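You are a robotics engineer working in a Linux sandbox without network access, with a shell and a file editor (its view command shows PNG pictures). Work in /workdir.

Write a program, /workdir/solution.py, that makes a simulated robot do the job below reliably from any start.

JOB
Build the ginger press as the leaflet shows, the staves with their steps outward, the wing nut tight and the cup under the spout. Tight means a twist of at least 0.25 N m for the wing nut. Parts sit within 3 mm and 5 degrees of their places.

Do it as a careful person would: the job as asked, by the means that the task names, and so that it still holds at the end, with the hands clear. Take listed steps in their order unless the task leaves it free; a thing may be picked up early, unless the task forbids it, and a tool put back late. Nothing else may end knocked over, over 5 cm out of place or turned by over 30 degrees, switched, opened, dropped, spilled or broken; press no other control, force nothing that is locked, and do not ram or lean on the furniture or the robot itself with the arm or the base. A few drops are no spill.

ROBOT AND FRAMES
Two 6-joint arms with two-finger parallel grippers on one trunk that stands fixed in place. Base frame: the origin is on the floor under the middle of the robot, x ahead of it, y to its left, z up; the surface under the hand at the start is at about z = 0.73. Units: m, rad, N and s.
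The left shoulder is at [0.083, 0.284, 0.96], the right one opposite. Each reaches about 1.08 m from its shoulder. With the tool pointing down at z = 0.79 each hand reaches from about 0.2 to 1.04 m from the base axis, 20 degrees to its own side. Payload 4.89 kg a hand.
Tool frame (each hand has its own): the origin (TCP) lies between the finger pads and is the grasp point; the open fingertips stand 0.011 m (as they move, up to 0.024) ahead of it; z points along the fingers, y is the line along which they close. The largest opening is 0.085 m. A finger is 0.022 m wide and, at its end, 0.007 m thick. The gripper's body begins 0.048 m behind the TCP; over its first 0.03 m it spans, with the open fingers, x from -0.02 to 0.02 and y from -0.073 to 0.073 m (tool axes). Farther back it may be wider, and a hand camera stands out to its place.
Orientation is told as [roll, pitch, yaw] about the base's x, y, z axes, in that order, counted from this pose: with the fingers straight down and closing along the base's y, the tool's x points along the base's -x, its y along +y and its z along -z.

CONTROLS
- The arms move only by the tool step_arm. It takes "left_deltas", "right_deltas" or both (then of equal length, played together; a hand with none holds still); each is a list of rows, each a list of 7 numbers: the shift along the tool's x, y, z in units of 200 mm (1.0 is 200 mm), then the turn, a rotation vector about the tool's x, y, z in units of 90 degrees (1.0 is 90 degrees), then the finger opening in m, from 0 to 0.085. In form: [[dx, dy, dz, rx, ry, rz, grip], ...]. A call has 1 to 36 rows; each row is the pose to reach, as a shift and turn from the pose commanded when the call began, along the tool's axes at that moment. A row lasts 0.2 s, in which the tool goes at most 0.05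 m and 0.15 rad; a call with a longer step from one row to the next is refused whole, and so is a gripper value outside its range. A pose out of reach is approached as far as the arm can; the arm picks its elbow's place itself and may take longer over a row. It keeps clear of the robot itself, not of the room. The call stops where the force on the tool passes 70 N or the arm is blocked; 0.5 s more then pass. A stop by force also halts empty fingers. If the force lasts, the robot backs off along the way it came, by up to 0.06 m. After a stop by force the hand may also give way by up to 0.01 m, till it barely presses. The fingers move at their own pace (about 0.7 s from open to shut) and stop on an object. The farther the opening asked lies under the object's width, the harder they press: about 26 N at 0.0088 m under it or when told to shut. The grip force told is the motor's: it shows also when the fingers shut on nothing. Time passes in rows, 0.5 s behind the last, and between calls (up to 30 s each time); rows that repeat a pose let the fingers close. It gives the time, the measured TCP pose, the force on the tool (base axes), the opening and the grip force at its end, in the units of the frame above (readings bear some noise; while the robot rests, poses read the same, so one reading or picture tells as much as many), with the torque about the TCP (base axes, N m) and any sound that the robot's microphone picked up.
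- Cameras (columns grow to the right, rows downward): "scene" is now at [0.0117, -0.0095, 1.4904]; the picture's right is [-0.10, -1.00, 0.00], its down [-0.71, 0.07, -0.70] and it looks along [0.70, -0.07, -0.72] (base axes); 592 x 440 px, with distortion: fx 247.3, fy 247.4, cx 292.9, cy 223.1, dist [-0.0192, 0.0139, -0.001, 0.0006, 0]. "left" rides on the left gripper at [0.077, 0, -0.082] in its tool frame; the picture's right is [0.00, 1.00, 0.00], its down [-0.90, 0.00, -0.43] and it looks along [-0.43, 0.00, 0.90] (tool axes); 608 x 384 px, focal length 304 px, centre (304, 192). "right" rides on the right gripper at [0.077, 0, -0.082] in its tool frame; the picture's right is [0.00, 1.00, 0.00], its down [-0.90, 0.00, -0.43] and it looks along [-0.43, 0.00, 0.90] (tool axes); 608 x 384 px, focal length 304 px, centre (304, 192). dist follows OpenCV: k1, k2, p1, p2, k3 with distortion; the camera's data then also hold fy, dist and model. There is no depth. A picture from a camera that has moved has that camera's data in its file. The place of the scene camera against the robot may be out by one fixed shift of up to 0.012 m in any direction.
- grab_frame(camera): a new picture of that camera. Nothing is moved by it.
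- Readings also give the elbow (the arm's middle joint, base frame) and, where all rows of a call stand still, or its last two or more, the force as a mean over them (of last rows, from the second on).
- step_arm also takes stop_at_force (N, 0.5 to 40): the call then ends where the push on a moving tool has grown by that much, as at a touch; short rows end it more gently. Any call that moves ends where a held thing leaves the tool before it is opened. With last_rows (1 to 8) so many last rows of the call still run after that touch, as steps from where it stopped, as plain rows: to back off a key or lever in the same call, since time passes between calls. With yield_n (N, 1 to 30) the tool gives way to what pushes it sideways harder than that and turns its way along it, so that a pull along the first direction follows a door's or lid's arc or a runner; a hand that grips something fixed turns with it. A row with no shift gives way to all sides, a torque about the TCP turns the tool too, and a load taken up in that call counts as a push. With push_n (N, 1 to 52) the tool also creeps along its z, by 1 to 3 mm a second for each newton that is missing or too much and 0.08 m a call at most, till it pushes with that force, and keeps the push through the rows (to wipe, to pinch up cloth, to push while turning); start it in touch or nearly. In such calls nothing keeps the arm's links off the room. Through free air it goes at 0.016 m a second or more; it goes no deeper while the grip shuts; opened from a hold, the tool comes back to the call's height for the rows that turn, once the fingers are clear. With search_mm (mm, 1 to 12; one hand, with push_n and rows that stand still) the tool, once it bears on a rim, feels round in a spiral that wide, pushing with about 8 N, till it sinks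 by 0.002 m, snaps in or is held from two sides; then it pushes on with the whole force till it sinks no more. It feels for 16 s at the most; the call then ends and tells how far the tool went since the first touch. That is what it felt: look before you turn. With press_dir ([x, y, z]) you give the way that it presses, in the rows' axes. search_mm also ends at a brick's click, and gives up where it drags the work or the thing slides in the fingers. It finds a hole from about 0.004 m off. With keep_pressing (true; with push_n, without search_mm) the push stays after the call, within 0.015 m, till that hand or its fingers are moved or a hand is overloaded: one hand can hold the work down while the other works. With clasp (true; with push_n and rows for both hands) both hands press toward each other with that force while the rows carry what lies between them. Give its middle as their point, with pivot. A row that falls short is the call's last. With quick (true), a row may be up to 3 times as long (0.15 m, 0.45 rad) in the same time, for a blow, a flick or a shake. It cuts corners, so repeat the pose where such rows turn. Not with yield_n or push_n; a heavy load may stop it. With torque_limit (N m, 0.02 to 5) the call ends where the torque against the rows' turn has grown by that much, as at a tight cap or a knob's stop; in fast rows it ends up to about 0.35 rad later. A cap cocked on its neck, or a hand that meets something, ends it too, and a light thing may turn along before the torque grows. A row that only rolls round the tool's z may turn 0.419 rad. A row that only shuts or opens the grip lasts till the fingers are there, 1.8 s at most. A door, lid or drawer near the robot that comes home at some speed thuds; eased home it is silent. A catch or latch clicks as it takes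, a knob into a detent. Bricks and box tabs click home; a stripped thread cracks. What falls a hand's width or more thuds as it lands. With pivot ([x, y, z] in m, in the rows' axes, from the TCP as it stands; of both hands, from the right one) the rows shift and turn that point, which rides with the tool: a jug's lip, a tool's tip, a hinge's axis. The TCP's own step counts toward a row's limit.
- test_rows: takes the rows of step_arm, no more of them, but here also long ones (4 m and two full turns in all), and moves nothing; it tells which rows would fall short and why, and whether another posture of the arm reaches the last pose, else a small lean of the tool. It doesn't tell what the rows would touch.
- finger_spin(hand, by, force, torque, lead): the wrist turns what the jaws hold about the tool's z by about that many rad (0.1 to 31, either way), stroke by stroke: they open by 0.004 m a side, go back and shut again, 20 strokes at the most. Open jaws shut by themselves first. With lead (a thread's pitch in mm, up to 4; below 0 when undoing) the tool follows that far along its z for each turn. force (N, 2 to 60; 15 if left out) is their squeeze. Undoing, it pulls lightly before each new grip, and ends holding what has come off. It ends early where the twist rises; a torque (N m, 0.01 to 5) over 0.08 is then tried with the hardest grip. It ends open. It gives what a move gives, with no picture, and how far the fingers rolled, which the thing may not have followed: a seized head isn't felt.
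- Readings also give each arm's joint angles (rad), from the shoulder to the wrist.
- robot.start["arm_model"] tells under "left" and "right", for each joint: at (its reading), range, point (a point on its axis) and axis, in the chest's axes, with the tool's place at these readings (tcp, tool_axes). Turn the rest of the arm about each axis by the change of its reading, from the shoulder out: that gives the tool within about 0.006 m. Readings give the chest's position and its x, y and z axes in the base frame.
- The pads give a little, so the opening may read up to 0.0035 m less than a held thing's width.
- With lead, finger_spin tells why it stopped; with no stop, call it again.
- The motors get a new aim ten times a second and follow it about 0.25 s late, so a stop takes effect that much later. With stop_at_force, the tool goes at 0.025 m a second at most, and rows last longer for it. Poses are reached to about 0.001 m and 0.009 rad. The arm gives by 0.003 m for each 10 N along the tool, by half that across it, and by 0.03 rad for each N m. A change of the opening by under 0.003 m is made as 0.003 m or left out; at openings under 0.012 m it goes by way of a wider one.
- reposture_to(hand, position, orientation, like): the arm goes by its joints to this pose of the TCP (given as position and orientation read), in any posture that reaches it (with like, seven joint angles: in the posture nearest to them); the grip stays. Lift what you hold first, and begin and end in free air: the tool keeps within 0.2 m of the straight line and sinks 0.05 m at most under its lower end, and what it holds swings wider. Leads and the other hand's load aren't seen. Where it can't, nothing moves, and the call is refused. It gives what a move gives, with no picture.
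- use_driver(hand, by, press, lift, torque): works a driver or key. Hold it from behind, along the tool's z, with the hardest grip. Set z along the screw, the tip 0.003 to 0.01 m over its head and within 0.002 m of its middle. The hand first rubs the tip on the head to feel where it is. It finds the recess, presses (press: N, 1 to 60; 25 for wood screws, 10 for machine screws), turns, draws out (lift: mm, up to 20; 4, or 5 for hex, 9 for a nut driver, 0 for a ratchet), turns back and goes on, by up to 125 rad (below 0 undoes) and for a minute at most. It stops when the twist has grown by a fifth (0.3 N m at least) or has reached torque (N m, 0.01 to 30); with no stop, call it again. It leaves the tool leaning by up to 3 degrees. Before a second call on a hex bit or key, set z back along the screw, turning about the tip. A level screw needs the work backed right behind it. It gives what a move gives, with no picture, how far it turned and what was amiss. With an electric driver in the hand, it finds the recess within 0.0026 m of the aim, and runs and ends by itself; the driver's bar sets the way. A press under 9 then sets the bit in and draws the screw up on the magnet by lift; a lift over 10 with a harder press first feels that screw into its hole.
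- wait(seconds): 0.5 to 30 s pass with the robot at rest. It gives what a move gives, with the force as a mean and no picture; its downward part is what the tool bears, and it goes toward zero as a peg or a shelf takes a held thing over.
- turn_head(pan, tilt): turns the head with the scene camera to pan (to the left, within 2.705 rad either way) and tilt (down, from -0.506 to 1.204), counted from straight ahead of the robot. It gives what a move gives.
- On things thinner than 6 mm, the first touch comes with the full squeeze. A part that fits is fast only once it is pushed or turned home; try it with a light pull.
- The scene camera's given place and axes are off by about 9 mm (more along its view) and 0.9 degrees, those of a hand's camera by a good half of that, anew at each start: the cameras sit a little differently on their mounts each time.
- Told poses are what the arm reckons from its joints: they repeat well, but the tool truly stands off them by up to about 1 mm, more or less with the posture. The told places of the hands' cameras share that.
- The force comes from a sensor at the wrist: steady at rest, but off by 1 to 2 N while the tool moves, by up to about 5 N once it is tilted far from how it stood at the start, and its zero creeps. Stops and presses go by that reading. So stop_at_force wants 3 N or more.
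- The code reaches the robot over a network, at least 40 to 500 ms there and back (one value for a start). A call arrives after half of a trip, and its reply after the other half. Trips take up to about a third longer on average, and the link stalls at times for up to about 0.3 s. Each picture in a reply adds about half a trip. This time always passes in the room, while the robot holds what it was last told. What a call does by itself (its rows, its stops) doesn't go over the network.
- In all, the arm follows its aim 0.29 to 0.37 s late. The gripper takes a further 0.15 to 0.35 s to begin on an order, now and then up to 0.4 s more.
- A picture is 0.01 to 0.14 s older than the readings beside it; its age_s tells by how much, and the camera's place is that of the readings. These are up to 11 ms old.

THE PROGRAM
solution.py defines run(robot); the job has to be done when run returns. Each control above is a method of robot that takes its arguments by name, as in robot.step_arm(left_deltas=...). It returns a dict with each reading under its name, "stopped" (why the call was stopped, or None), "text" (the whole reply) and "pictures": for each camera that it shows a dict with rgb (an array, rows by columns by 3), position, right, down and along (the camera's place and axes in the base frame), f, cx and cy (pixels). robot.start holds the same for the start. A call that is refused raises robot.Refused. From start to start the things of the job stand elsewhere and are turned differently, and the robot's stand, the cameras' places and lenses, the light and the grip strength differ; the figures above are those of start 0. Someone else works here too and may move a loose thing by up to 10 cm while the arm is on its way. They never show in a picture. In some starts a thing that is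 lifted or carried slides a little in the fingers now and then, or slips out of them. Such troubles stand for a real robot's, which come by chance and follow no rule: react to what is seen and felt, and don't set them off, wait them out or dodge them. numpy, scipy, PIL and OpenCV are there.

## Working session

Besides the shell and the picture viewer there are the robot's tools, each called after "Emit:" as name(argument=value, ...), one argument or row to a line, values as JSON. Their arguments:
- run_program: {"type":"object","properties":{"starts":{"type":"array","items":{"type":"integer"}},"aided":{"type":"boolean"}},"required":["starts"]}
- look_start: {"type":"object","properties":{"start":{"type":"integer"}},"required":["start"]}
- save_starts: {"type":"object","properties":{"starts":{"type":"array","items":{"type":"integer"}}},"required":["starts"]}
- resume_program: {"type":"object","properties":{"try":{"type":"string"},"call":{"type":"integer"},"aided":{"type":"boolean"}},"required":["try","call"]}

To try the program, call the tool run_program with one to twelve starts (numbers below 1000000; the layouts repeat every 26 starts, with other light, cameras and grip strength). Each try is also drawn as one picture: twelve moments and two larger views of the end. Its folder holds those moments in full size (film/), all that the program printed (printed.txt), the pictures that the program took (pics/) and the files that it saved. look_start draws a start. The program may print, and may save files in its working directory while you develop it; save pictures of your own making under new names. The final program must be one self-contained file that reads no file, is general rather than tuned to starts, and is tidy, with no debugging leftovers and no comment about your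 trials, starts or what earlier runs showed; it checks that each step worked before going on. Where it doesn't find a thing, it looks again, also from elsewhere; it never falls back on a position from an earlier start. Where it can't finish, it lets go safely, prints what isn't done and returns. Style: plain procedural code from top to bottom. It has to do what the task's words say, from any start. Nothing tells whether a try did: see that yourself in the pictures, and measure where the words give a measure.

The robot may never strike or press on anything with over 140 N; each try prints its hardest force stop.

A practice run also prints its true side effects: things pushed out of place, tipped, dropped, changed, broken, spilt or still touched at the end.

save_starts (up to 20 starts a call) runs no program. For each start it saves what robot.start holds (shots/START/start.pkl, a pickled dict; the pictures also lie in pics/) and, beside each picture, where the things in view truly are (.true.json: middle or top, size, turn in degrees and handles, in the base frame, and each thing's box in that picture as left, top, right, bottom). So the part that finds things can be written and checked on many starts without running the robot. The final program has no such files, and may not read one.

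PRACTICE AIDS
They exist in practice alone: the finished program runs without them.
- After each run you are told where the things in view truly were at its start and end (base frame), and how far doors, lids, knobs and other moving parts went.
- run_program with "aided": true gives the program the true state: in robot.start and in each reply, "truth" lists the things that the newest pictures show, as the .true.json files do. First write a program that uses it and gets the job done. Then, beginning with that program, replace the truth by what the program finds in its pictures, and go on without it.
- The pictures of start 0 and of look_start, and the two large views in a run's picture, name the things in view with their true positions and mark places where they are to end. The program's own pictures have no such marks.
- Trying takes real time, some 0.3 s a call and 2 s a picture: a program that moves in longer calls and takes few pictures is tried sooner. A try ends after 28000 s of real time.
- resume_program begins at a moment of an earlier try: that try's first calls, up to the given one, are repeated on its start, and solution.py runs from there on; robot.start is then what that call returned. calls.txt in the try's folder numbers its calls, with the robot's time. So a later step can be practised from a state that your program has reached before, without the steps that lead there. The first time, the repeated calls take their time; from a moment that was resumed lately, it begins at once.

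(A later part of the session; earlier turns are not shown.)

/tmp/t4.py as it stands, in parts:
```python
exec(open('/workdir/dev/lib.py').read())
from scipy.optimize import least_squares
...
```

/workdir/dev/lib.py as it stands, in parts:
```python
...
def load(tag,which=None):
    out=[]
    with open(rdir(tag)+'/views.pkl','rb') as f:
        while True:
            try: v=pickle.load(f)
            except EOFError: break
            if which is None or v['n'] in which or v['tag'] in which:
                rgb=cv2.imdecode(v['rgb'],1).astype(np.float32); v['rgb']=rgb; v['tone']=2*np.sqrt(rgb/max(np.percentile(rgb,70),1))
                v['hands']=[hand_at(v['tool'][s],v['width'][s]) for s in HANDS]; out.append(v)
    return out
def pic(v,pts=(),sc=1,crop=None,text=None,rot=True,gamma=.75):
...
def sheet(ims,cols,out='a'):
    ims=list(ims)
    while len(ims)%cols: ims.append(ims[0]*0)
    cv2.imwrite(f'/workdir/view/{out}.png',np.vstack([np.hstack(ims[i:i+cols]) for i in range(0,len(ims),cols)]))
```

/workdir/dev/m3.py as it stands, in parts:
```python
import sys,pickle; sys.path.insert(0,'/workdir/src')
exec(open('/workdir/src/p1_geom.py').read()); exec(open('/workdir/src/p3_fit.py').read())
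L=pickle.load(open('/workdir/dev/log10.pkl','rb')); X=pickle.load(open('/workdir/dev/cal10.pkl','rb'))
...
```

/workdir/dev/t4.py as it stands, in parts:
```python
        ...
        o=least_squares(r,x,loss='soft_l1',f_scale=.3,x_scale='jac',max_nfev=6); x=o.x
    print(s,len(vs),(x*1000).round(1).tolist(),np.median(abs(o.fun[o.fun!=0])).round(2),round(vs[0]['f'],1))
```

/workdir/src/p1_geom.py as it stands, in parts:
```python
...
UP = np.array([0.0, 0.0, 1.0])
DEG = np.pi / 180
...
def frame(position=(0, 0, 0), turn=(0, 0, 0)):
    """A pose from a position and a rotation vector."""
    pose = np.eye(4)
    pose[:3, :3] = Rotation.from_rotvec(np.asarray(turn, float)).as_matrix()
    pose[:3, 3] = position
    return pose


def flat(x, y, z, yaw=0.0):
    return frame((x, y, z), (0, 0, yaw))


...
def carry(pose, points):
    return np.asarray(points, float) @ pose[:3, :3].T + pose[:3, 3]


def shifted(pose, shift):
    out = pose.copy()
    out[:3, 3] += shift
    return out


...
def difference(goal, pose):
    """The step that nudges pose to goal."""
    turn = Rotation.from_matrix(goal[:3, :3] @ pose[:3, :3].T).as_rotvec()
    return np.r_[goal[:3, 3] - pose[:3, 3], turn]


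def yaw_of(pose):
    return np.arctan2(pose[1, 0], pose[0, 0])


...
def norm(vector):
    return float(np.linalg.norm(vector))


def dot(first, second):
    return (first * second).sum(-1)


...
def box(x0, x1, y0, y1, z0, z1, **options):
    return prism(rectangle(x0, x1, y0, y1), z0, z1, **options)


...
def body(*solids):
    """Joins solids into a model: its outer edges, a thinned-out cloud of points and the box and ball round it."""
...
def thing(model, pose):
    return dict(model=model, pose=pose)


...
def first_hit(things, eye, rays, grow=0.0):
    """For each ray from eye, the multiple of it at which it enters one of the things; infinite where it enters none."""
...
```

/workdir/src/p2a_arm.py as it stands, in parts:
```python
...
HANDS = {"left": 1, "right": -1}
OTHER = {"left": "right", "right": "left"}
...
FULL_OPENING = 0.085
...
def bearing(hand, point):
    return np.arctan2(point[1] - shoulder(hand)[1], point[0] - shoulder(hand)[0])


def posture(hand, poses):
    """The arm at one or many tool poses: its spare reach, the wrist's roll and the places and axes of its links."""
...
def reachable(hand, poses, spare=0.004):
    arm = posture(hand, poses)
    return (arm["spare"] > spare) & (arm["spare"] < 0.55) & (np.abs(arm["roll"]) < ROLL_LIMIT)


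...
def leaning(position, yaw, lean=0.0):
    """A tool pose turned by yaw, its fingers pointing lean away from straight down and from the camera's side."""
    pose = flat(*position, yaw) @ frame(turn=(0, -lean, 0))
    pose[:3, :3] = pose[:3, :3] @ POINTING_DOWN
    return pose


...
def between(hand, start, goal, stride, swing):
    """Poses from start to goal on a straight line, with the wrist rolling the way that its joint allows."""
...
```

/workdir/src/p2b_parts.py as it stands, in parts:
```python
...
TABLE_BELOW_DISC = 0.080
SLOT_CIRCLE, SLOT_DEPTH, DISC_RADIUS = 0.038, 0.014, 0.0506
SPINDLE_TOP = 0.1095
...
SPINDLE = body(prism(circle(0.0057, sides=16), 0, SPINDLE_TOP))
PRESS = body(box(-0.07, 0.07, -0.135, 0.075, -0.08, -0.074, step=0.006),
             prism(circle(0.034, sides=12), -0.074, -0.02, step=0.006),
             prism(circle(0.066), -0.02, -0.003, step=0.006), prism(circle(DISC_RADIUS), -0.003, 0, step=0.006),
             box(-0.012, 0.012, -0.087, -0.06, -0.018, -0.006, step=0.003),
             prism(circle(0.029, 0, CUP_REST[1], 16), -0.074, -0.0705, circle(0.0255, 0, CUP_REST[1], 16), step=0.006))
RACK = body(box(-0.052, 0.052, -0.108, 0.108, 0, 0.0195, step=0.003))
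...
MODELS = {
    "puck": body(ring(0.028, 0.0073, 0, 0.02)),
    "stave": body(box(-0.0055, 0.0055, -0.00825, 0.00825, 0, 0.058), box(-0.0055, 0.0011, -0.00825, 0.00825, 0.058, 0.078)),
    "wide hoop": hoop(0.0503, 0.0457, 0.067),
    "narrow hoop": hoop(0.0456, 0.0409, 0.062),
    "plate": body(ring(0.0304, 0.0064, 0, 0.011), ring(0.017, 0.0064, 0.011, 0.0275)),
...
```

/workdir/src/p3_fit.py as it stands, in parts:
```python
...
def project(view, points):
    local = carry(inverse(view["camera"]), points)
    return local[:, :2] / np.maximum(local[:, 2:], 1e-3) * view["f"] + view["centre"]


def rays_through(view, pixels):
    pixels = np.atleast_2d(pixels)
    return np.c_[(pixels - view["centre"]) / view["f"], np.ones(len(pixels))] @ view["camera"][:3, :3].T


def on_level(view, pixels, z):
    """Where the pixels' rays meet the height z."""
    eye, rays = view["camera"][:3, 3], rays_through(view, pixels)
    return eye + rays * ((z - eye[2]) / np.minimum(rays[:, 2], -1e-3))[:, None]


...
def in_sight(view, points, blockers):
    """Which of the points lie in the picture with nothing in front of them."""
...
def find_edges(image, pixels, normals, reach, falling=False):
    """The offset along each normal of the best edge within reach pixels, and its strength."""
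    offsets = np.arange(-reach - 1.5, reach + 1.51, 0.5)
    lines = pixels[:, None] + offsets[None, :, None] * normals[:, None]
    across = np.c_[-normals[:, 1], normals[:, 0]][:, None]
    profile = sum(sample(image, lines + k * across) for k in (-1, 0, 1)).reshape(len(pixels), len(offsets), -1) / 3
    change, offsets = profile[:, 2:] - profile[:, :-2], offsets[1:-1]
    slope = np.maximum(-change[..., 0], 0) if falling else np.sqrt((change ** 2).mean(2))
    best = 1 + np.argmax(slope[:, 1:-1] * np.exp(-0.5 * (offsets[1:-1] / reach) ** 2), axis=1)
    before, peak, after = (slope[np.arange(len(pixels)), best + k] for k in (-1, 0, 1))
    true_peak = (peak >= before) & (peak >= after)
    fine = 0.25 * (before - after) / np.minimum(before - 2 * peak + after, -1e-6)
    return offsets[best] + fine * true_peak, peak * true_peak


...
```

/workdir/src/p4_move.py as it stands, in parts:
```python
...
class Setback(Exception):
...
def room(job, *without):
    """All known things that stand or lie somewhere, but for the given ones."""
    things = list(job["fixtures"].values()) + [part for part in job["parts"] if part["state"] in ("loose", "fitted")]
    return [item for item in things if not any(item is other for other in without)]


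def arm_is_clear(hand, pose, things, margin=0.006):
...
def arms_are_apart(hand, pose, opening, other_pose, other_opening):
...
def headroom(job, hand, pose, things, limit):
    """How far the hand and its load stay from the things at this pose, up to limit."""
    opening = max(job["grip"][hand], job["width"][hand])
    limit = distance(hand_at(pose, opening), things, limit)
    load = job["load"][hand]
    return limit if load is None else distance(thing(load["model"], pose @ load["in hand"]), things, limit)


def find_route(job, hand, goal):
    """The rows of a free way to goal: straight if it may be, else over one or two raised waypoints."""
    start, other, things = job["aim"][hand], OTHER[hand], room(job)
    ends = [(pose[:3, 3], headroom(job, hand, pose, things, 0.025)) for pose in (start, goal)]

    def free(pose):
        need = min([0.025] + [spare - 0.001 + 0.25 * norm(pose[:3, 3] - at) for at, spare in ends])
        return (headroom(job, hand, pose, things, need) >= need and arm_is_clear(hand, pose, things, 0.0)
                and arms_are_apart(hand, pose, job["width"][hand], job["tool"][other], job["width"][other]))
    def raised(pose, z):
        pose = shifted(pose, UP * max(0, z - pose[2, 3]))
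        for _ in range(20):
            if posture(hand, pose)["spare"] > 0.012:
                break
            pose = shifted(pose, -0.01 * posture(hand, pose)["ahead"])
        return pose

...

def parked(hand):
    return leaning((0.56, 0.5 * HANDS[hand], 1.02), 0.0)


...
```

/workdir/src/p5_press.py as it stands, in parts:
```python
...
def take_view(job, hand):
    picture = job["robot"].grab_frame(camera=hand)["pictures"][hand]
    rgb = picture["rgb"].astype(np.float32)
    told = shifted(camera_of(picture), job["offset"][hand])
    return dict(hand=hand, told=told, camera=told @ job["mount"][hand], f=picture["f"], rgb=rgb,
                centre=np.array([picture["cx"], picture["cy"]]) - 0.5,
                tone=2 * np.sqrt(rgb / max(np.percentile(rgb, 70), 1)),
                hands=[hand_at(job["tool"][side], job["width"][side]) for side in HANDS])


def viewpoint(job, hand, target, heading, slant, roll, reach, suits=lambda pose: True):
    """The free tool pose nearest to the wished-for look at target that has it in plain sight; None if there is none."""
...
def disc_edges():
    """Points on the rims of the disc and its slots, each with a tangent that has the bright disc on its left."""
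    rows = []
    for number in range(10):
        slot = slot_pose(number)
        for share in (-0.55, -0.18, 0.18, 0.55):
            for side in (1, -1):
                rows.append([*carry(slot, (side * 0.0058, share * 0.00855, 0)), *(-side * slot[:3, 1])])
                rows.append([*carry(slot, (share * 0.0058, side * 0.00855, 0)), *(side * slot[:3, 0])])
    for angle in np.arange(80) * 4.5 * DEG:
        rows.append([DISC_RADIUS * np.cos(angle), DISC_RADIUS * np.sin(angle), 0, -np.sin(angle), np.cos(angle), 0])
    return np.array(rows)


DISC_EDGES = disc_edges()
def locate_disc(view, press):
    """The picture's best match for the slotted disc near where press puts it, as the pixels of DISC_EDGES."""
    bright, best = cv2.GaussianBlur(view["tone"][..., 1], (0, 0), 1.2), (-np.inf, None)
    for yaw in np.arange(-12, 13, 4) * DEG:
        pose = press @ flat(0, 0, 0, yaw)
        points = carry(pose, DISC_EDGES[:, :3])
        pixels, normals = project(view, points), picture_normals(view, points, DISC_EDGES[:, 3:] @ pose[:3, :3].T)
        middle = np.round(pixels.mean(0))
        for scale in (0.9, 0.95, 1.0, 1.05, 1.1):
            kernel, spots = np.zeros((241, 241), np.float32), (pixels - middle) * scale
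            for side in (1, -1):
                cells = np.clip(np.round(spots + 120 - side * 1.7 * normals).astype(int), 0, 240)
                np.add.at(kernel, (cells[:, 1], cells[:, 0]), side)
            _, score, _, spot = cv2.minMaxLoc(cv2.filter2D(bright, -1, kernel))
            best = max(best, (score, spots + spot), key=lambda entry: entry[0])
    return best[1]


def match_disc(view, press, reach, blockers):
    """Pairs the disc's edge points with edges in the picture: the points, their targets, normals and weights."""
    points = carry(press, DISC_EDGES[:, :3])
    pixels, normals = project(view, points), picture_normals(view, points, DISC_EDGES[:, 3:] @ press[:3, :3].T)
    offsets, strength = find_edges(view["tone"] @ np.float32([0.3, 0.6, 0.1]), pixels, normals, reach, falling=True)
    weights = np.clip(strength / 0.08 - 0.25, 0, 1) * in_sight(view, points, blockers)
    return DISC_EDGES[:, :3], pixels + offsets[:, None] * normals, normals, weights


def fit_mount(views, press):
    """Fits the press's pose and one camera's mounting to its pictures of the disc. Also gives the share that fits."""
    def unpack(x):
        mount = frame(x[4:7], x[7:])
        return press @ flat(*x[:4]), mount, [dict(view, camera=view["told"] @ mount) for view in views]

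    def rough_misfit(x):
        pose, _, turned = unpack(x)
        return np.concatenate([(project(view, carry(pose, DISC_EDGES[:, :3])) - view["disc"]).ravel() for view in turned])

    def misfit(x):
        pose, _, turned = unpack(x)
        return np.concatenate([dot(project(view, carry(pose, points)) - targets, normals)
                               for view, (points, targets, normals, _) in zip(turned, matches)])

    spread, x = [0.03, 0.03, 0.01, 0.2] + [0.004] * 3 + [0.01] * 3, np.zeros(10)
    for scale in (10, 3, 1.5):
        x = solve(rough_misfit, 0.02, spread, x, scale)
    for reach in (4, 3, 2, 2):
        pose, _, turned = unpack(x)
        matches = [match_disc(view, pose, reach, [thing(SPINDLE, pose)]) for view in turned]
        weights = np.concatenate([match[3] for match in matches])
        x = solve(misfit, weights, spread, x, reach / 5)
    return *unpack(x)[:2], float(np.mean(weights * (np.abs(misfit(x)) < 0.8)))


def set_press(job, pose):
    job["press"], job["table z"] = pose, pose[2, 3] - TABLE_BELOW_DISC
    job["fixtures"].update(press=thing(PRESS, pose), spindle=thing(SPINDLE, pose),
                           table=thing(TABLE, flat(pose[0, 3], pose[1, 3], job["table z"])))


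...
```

```bash
cd /workdir && python - <<'E'
s=open('src/p3_fit.py').read()
s=s.replace('''    change, offsets = profile[:, 2:] - profile[:, :-2], offsets[1:-1]
''','''    change, offsets = (profile[:, 2:] - profile[:, :-2]) / (profile.mean(1, keepdims=True) + 0.08), offsets[1:-1]
''')
s=s.replace('''    """The offset along each normal of the best edge within reach pixels, and its strength."""''','''    """The offset along each normal of the best edge within reach pixels, and a weight from 0 to 1 for its contrast."""''')
s=s.replace("    return offsets[best] + fine * true_peak, peak * true_peak","    return offsets[best] + fine * true_peak, np.clip(peak / 0.1 - 0.5, 0, 1) * true_peak")
open('src/p3_fit.py','w').write(s)
s=open('src/p5_press.py').read()
s=s.replace("tone=2 * np.sqrt(rgb / max(np.percentile(rgb, 70), 1)),","light=(rgb / max(np.percentile(rgb, 70), 1)) ** 2.2,")
s=s.replace('''cv2.GaussianBlur(view["tone"][..., 1], (0, 0), 1.2)''','''cv2.GaussianBlur(np.sqrt(view["rgb"][..., 1]), (0, 0), 1.2)''')
s=s.replace('''    offsets, strength = find_edges(view["tone"] @ np.float32([0.3, 0.6, 0.1]), pixels, normals, reach, falling=True)
    weights = np.clip(strength / 0.08 - 0.25, 0, 1) * in_sight(view, points, blockers)
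    return DISC_EDGES[:, :3], pixels + offsets[:, None] * normals, normals, weights''','''    offsets, weights = find_edges(view["light"][..., 1], pixels, normals, reach, falling=True)
    return DISC_EDGES[:, :3], pixels + offsets[:, None] * normals, normals, weights * in_sight(view, points, blockers)''')
s=s.replace("side * 0.0058, share * 0.00855","side * 0.006, share * 0.00875").replace("share * 0.0058, side * 0.00855","share * 0.006, side * 0.00875")
s=s.replace("[0.004] * 3 + [0.01] * 3","[0.004, 0.004, 0.008] + [0.01] * 3").replace("[0.03, 0.03, 0.01, 0.2]","[0.05, 0.05, 0.01, 0.2]")
open('src/p5_press.py','w').write(s)
s=open('dev/lib.py').read()
s=s.replace("v['tone']=2*np.sqrt(rgb/max(np.percentile(rgb,70),1))","v['light']=(rgb/max(np.percentile(rgb,70),1))**2.2")
open('dev/lib.py','w').write(s)
E
sed -i 's/DISC_RADIUS = 0.038, 0.014, 0.0506/DISC_RADIUS = 0.038, 0.014, 0.0505/' src/p2b_parts.py
sed "s/(x\*1000).round(1).tolist()/round(sh,2),(pr[:3,3]*1000).round(1),round(m[2,3]*1000,1),(x[[10,11,12,13]]*1000).round(2).tolist()/" dev/t4.py > /tmp/t4.py; python /tmp/t4.py
cat > dev/t2.py <<'E'
exec(open('/workdir/dev/lib.py').read())
v=load('010_start14')[-1]; print(v['n'],v['hand'],v['tag'])
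job=dict(tool=dict(v['tool']),width={h:.085 for h in HANDS},aim=dict(v['tool']),grip={h:FULL_OPENING for h in HANDS},load={h:None for h in HANDS},parts=[],fixtures={})
set_press(job,v['press']); job['fixtures']['unknown']=thing(body(box(-.4,.4,-.8,.8,0,.09,step=1),box(.18,.4,-.8,.8,0,.3,step=1)),flat(.868,0,.73))
hand='right'; side=-1; P=job['press'][:3,3]
for turn,slant,roll in ((60, 50, 20), (0, 10, -80)):
    T=viewpoint(job,hand,P,bearing(hand,P)+turn*DEG*side,slant*DEG,roll*DEG*side,.22); print(T[:3,3],T[:3,2],posture(hand,T)['roll'],posture(hand,T)['spare'],job['aim'][hand][:3,3],posture(hand,job['aim'][hand])['roll'])
    print(find_route(job,hand,T) is None, arms_are_apart(hand,T,.085,job['tool']['left'],.085),arms_are_apart(hand,T,.085,parked('left'),.085),job['tool']['left'][:3,3])
E
python dev/t2.py
```

```text
0 8 0.88 [830.9  45.1 810. ] -8.4 [37.9, 5.95, 8.7, 50.34] 0.14 304.3
1 8 0.87 [880.1 -55.  809.4] -3.0 [37.83, 5.96, 8.7, 50.23] 0.11 304.3
2 8 0.9 [831.5 -54.5 809.6] -9.4 [38.13, 5.98, 8.74, 50.65] 0.1 304.3
3 6 0.9 [879.5  -4.3 809.5] -6.2 [37.74, 5.97, 8.69, 50.1] 0.08 304.3
6 5 0.93 [880.5 -55.  809.8] -7.1 [38.08, 5.97, 8.73, 50.6] 0.07 304.3
7 8 0.87 [829.5  95.3 810.4] 9.1 [38.02, 5.99, 8.74, 50.5] 0.09 304.3
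14 5 0.9 [878.9 -55.8 808.8] -2.0 [38.21, 6.02, 8.79, 50.75] 0.09 304.3
15 5 0.9 [ 829.5 -104.3  810.2] 1.8 [37.64, 5.92, 8.64, 49.99] 0.09 304.3
18 8 0.89 [830.3  94.9 810.1] 12.1 [38.36, 6.03, 8.8, 50.97] 0.08 304.3
20 8 0.87 [929.8  -3.9 810.1] 4.6 [37.9, 5.95, 8.69, 50.34] 0.08 304.3
22 5 0.92 [879.9 -55.3 810.2] 0.2 [37.9, 5.97, 8.73, 50.34] 0.1 304.3
25 5 0.92 [880.4 -54.1 811.2] 5.7 [38.35, 6.05, 8.84, 50.91] 0.08 304.3
11 right cal
[ 0.83248734 -0.00764532  0.90611109] [ 0.26153273 -0.37254893 -0.89039762] -0.7888700375071628 0.04246329560893547 [ 0.8332 -0.0073  0.9056] -0.7905775520207303
False True True [0.5606 0.4996 1.0196]
[ 0.86055435 -0.09775562  0.91764186] [ 0.14830395  0.49377353 -0.856851  ] -1.6976235948733263 0.12006767689342945 [ 0.8332 -0.0073  0.9056] -0.7905775520207303
False True True [0.5606 0.4996 1.0196]
```

```bash
cd /workdir && sed -i 's/for turn,slant,roll in ((60, 50, 20), (0, 10, -80)):/for turn,slant,roll in ((-30, 25, -45),):/' dev/t2.py && python dev/t2.py && cat > /tmp/t5.py <<'E'
exec(open('/workdir/dev/t4.py').read().split('E0=')[0])
for hand in HANDS:
  for free in (0,1):
    DISC_EDGES=disc_edges()
    vs=[v for v in load('010_start25') if v['hand']==hand]; cal=[v for v in vs if v['tag']=='cal']; P=vs[0]['press']; pr=P; used=[]
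    for v in cal:
        v['disc']=locate_disc(v,pr); used.append(v); pr,m,sh=fit_mount(used,P)
    x=np.r_[pr[:3,3],yaw_of(pr),difference(m,np.eye(4)),0]
    def tv(x): return [dict(v,camera=v['told']@frame(x[4:7],x[7:10]),f=v['f']*(1+x[10])) for v in vs]
    for reach in (4,3,2,2):
        M=[match_disc(v,flat(*x[:4]),reach,[thing(SPINDLE,flat(*x[:4]))]) for v in tv(x)]
        def r(x):
            Q=carry(flat(*x[:4]),DISC_EDGES[:,:3]); return np.r_[np.concatenate([dot(project(v,Q)-m[1],m[2])*m[3] for v,m in zip(tv(x),M)]),x[10]*1e6*(1-free)]
        o=least_squares(r,x,loss='soft_l1',f_scale=.3,x_scale='jac',max_nfev=10); x=o.x
    print(hand,free,(x*1000).round(1).tolist(),round(o.cost,1),[np.median(abs(a[a!=0])).round(2).item() for a in np.split(o.fun[:-1],len(vs)) if (a!=0).any()])
sheet([pic(v) for v in load('010_start25',['survey'])],3)
E
python /tmp/t5.py
```

```text
11 right cal
[ 0.86814034 -0.12308667  0.90519801] [ 0.00523144  0.67187435 -0.74064667] -0.975261457910156 0.09933006330874727 [ 0.8332 -0.0073  0.9056] -0.7905775520207303
False True True [0.5606 0.4996 1.0196]
left 0 [880.4, -54.1, 811.1, 0.9, -1.3, -8.5, 6.1, -4.5, -3.1, -9.7, 0.0] 22.1 [0.11, 0.16, 0.07, 0.12, 0.08, 0.21, 0.1]
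left 1 [880.4, -54.1, 811.0, 0.7, -0.7, -8.4, 3.7, -4.0, -5.8, -9.9, 10.8] 19.1 [0.12, 0.13, 0.06, 0.14, 0.08, 0.11, 0.06]
right 0 [879.9, -55.2, 809.9, -6.1, 4.6, 10.2, -7.3, 13.1, -23.5, 5.2, -0.0] 8.7 [0.15, 0.21, 0.3, 0.15, 0.24, 0.18]
right 1 [879.5, -55.4, 809.6, 13.9, 2.9, 6.4, 2.3, -2.1, -15.7, -11.3, -39.1] 21.9 [0.33, 0.2, 0.14, 0.16, 2.94]
```

View /workdir/view/a.png

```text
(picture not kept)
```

```bash
cd /workdir && cat > dev/t2.py <<'E'
exec(open('/workdir/dev/lib.py').read())
for s,px in ((14,.868),(6,.864),(22,.838),(15,.81)):
    vs=load(f'010_start{s}'); v=vs[-1]; print([(w['n'],w['hand'][0]) for w in vs if w['hand']=='right'])
    job=dict(tool=dict(v['tool']),width={h:.085 for h in HANDS},aim=dict(v['tool']),grip={h:FULL_OPENING for h in HANDS},load={h:None for h in HANDS},parts=[],fixtures={})
    set_press(job,v['press']); job['fixtures']['unknown']=thing(body(box(-.4,.4,-.8,.8,0,.09,step=1),box(.18,.4,-.8,.8,0,.3,step=1)),flat(px,0,.73))
    hand='right'; side=-1; P=job['press'][:3,3]
    for turn,slant,roll in ((60,50,20),(0, 10, -80),(0,45,0),(30,25,45)):
        T=viewpoint(job,hand,P,bearing(hand,P)+turn*DEG*side,slant*DEG,roll*DEG*side,.22)
        print(s,turn,slant,roll,find_route(job,hand,T) is None,[round(headroom(job,hand,p,room(job),.05),3) for p in (job['aim'][hand],T)],[arm_is_clear(hand,p,room(job),.02) for p in (job['aim'][hand],T)],[round(posture(hand,p)['roll'],2) for p in (job['aim'][hand],T)])
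E
python dev/t2.py; tail -3 runs/010_start14/calls.txt
```

```text
[(8, 'r'), (9, 'r'), (10, 'r'), (11, 'r')]
14 60 50 20 False [np.float64(0.031), np.float64(0.032)] [True, True] [np.float64(-0.79), np.float64(-0.79)]
14 0 10 -80 False [np.float64(0.031), np.float64(0.021)] [True, True] [np.float64(-0.79), np.float64(-1.7)]
14 0 45 0 False [np.float64(0.031), np.float64(0.037)] [True, True] [np.float64(-0.79), np.float64(0.17)]
14 30 25 45 False [np.float64(0.031), np.float64(0.025)] [True, True] [np.float64(-0.79), np.float64(1.41)]
[(8, 'r'), (9, 'r'), (10, 'r'), (11, 'r')]
6 60 50 20 False [np.float64(0.032), np.float64(0.032)] [True, True] [np.float64(-0.79), np.float64(-0.79)]
6 0 10 -80 False [np.float64(0.032), np.float64(0.021)] [True, True] [np.float64(-0.79), np.float64(-1.7)]
6 0 45 0 False [np.float64(0.032), np.float64(0.037)] [True, True] [np.float64(-0.79), np.float64(0.17)]
6 30 25 45 False [np.float64(0.032), np.float64(0.025)] [True, True] [np.float64(-0.79), np.float64(1.41)]
[(8, 'r'), (9, 'r'), (10, 'r'), (11, 'r')]
22 60 50 20 False [np.float64(0.031), np.float64(0.032)] [True, True] [np.float64(-0.78), np.float64(-0.79)]
22 0 10 -80 False [np.float64(0.031), np.float64(0.021)] [True, True] [np.float64(-0.78), np.float64(-1.7)]
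22 0 45 0 False [np.float64(0.031), np.float64(0.037)] [True, True] [np.float64(-0.78), np.float64(0.17)]
22 30 25 45 False [np.float64(0.031), np.float64(0.025)] [True, True] [np.float64(-0.78), np.float64(1.41)]
[(8, 'r'), (9, 'r'), (10, 'r'), (11, 'r'), (12, 'r')]
15 60 50 20 False [np.float64(0.022), np.float64(0.032)] [True, True] [np.float64(-0.46), np.float64(-0.79)]
15 0 10 -80 False [np.float64(0.022), np.float64(0.023)] [True, True] [np.float64(-0.46), np.float64(-0.46)]
15 0 45 0 True [np.float64(0.022), np.float64(0.037)] [True, True] [np.float64(-0.46), np.float64(0.18)]
15 30 25 45 True [np.float64(0.022), np.float64(0.027)] [True, True] [np.float64(-0.46), np.float64(-0.24)]
26 78.2 s step_arm
27 78.9 s grab_frame
28 82.1 s step_arm
```

```bash
cd /workdir && python - <<'E'
s=open('src/p4_move.py').read()
a=s.index('def find_route('); b=s.index('def parked(')
s=s[:a]+'''def raised(hand, pose, z):
    """The pose lifted to the height z, and drawn toward the shoulder as far as the reach demands."""
    pose = shifted(pose, UP * max(0, z - pose[2, 3]))
    for _ in range(20):
        if posture(hand, pose)["spare"] < 0.012:
            pose = shifted(pose, -0.01 * posture(hand, pose)["ahead"])
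    return pose


def waypoint_choices(hand, start, goal):
    """Lists of waypoints between two poses, the shortest first."""
    top = max(start[2, 3], goal[2, 3])
    yield []
    for z in (top, top + 0.04, top + 0.09, top + 0.16):
        yield from ([raised(hand, start, z)], [raised(hand, goal, z)], [raised(hand, start, z), raised(hand, goal, z)])
    drawn_back = [pose @ frame((0, 0, -0.05)) for pose in (start, goal)]
    for z in (0, top + 0.06, top + 0.14):
        middle = [raised(hand, pose, z) for pose in drawn_back]
        yield from ([middle[0]], [middle[1]], [drawn_back[0], *middle, drawn_back[1]])
    for z in (top + 0.05, top + 0.15):
        for yaw in (0, 90 * DEG, -90 * DEG):
            near = leaning((0.66, 0.27 * HANDS[hand], z), yaw)
            yield from ([near], [raised(hand, start, z), near, raised(hand, goal, z)])


def find_route(job, hand, goal):
    """The rows of a free way to goal, with as wide a berth as can be had; None if there is none."""
    start, other, things = job["aim"][hand], OTHER[hand], room(job)
    ends = [(pose[:3, 3], headroom(job, hand, pose, things, 0.03)) for pose in (start, goal)]

    def apart(pose):
        return arms_are_apart(hand, pose, job["width"][hand], job["tool"][other], job["width"][other])

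    def free(pose, berth):
        need = min([berth] + [min(0.7 * spare, spare - 0.001) + 6 * berth * norm(pose[:3, 3] - at) for at, spare in ends])
        return headroom(job, hand, pose, things, need) >= need and arm_is_clear(hand, pose, things, 0.0) and apart(pose)

    for berth in (0.022, 0.007) if apart(goal) else ():
        for waypoints in waypoint_choices(hand, start, goal):
            stops = [start] + waypoints + [goal]
            legs = [(first, last) for first, last in zip(stops, stops[1:]) if norm(difference(first, last)) > 1e-6]
            poses = [pose for leg in legs for pose in between(hand, *leg, 0.012, 0.06)] + [goal]
            if reachable(hand, np.array(poses), 0.001).all() and all(free(pose, berth) for pose in poses[2::6] + poses):
                return [pose for leg in legs for pose in between(hand, *leg, 0.035, 0.13)]
    return None


'''+s[b:]
open('src/p4_move.py','w').write(s)
E
python dev/t2.py | grep -c True.\\[np; cat >> dev/lib.py <<'E'
NAMES={'stave':'stave','wide hoop':'wide hoop','narrow hoop':'narrow hoop','puck of grated ginger':'puck','pressing plate':'plate','pressing block':'block','thrust ring':'washer','juice cup':'cup','wing nut':'wing nut'}
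def truth(s):
    T={}
    for cam in ('scene','left','right'):
        for t in json.load(open(f'/workdir/shots/{s%26}/pics/000_{cam}.true.json'))['things']: T[(t['name'],tuple(np.round(t['centre'],3)))]=t
    return list(T.values())
E
python - <<'E'
exec(open('/workdir/dev/lib.py').read())
import collections
print(truth(0)[0]); 
for s in range(26):
    print(s,[(t['name'],np.round(t['centre'],3).tolist(),t.get('yaw_deg',t.get('turn')),t['size'] if t['name'] not in NAMES else '') for t in truth(s) if t['name'] in ('leaflet',) or t['name'] not in NAMES and s<3])
E
```

```text
0
{'name': 'stave', 'centre': [0.644, 0.311, 0.774], 'size': [0.011, 0.016, 0.078], 'yaw': -6.0, 'tilt': 0, 'foot_top_z': [0.735, 0.813]}
0 []
1 []
2 []
3 []
4 []
5 []
6 []
7 []
8 []
9 []
10 []
11 []
12 []
13 []
14 []
15 []
16 []
17 []
18 []
19 []
20 []
21 []
22 []
23 []
24 []
25 []
```

```bash
cd /workdir && cat > dev/c1.py <<'E'
exec(open('/workdir/dev/lib.py').read())
rows=[]
for s in (0,1,2,3,6,7,14,15,18,20,22,25):
    vs=load(f'010_start{s}'); P=vs[-1]['press']
    T=[thing(MODELS[NAMES[t['name']]],flat(*t['centre'][:2],t['foot_top_z'][0],t['yaw']*DEG))|dict(kind=NAMES[t['name']]) for t in truth(s) if t['name'] in NAMES]
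    sv=[t for t in T if t['kind']=='stave']; c=np.mean([t['pose'][:3,3] for t in sv],0); T.append(thing(RACK,flat(c[0],c[1],.73,yaw_of(sv[0]['pose'])))|dict(kind='rack'))
    T+= [thing(PRESS,P)|dict(kind='press'),thing(SPINDLE,P)|dict(kind='spindle')]
    for v in vs[1:]:
        G=np.mgrid[0:608:3,0:384:3].reshape(2,-1).T; R=rays_through(v,G); eye=v['camera'][:3,3]
        H=np.array([first_hit([t],eye,R,.003) for t in T]+[first_hit(v['hands'],eye,R,.002)]); who=H.argmin(0); none=np.isinf(H.min(0))
        p=on_level(v,G,.73); tab=none&(p[:,0]>.62)&(p[:,0]<1.0)&(abs(p[:,1])<.5)
        col=cv2.GaussianBlur(v['rgb'],(0,0),1)[G[:,1],G[:,0]]; W=np.median(col[tab],0); col=col/W
        for k,t in list(enumerate(T))+[(-1,dict(kind='table'))]:
            m=tab if k<0 else (who==k)&np.isfinite(first_hit([t],eye,R,-.002))
            if m.sum()>12:
                c=col[m]; sm=c.mean(1)+.1; a=(c[:,0]-c[:,1])/sm; b=(c[:,1]-c[:,2])/sm
                rows.append((t['kind'],s,v['n'],np.median(a),np.median(b),np.median(c.mean(1)),np.percentile(np.hypot(a,b),10),np.percentile(np.hypot(a,b),97),*W))
for kind in sorted(set(r[0] for r in rows)):
    A=np.array([r[3:] for r in rows if r[0]==kind]); hue=np.arctan2(A[:,1],A[:,0])/DEG; sat=np.hypot(A[:,0],A[:,1])
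    q=lambda x,n=2:np.percentile(x,[2,15,50,85,98]).round(n).tolist()
    print(kind,len(A),'hue',q(hue,0),'sat',q(sat),'val',q(A[:,2]),'sat10',q(A[:,3]),'sat97',q(A[:,4]) if kind=='table' else '')
for s in (0,2,7,20,25): print(s,[np.round(r[8:]).astype(int).tolist() for r in rows if r[0]=='table' and r[1]==s][:9])
E
python dev/c1.py
```

```text
block 35 hue [14.0, 31.0, 36.0, 42.0, 45.0] sat [0.31, 0.38, 0.63, 0.75, 0.79] val [0.1, 0.22, 0.36, 0.55, 0.65] sat10 [0.01, 0.16, 0.43, 0.61, 0.7] sat97 
narrow hoop 35 hue [-160.0, 51.0, 69.0, 115.0, 176.0] sat [0.0, 0.02, 0.04, 0.07, 0.16] val [0.33, 0.46, 0.61, 0.77, 0.88] sat10 [0.01, 0.01, 0.02, 0.03, 0.06] sat97 
plate 61 hue [44.0, 52.0, 56.0, 58.0, 62.0] sat [0.07, 0.39, 0.58, 0.68, 0.79] val [0.42, 0.57, 0.74, 0.96, 1.16] sat10 [0.02, 0.29, 0.44, 0.51, 0.64] sat97 
press 116 hue [-18.0, -1.0, 0.0, 2.0, 5.0] sat [0.02, 0.69, 1.52, 1.76, 2.0] val [0.19, 0.3, 0.37, 0.45, 0.86] sat10 [0.01, 0.02, 0.04, 0.1, 1.38] sat97 
puck 93 hue [73.0, 74.0, 75.0, 77.0, 79.0] sat [0.34, 0.39, 0.47, 0.58, 0.73] val [0.44, 0.76, 1.01, 1.18, 1.44] sat10 [0.03, 0.2, 0.31, 0.38, 0.52] sat97 
rack 77 hue [26.0, 33.0, 41.0, 45.0, 48.0] sat [0.28, 0.46, 0.79, 0.87, 0.91] val [0.16, 0.21, 0.28, 0.41, 0.56] sat10 [0.19, 0.3, 0.66, 0.75, 0.81] sat97 
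spindle 100 hue [-80.0, -23.0, 27.0, 53.0, 168.0] sat [0.01, 0.02, 0.05, 0.11, 0.52] val [0.41, 0.5, 0.75, 0.95, 1.14] sat10 [0.0, 0.01, 0.02, 0.03, 0.05] sat97 
stave 229 hue [40.0, 49.0, 54.0, 57.0, 61.0] sat [0.51, 0.78, 0.87, 0.92, 0.97] val [0.16, 0.26, 0.33, 0.48, 0.66] sat10 [0.08, 0.46, 0.69, 0.84, 0.91] sat97 
table 118 hue [-178.0, -166.0, -106.0, 79.0, 179.0] sat [0.0, 0.0, 0.0, 0.01, 0.04] val [0.99, 1.0, 1.0, 1.0, 1.0] sat10 [0.0, 0.0, 0.0, 0.01, 0.04] sat97 [0.04, 0.09, 0.27, 1.51, 1.95]
wide hoop 99 hue [-166.0, -54.0, 54.0, 71.0, 156.0] sat [0.01, 0.03, 0.12, 0.27, 0.33] val [0.02, 0.05, 0.11, 0.27, 0.72] sat10 [0.01, 0.01, 0.02, 0.11, 0.22] sat97 
0 [[120, 119, 114], [108, 103, 98], [105, 102, 97], [119, 118, 114], [119, 116, 112], [121, 119, 114], [113, 112, 107]]
2 [[139, 132, 117], [111, 104, 88], [111, 104, 88], [146, 138, 121], [117, 110, 94], [136, 129, 114], [143, 136, 119]]
7 [[91, 87, 81], [101, 97, 91], [89, 83, 77], [100, 96, 90], [107, 103, 96], [108, 104, 98], [97, 93, 87]]
20 [[141, 134, 125], [92, 84, 78], [96, 82, 75], [145, 138, 130], [119, 113, 106], [91, 82, 75], [130, 124, 117]]
25 [[111, 112, 109], [93, 92, 89], [84, 85, 82], [112, 113, 110], [104, 106, 103], [106, 108, 105], [110, 112, 109], [102, 103, 103], [110, 111, 112]]
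```

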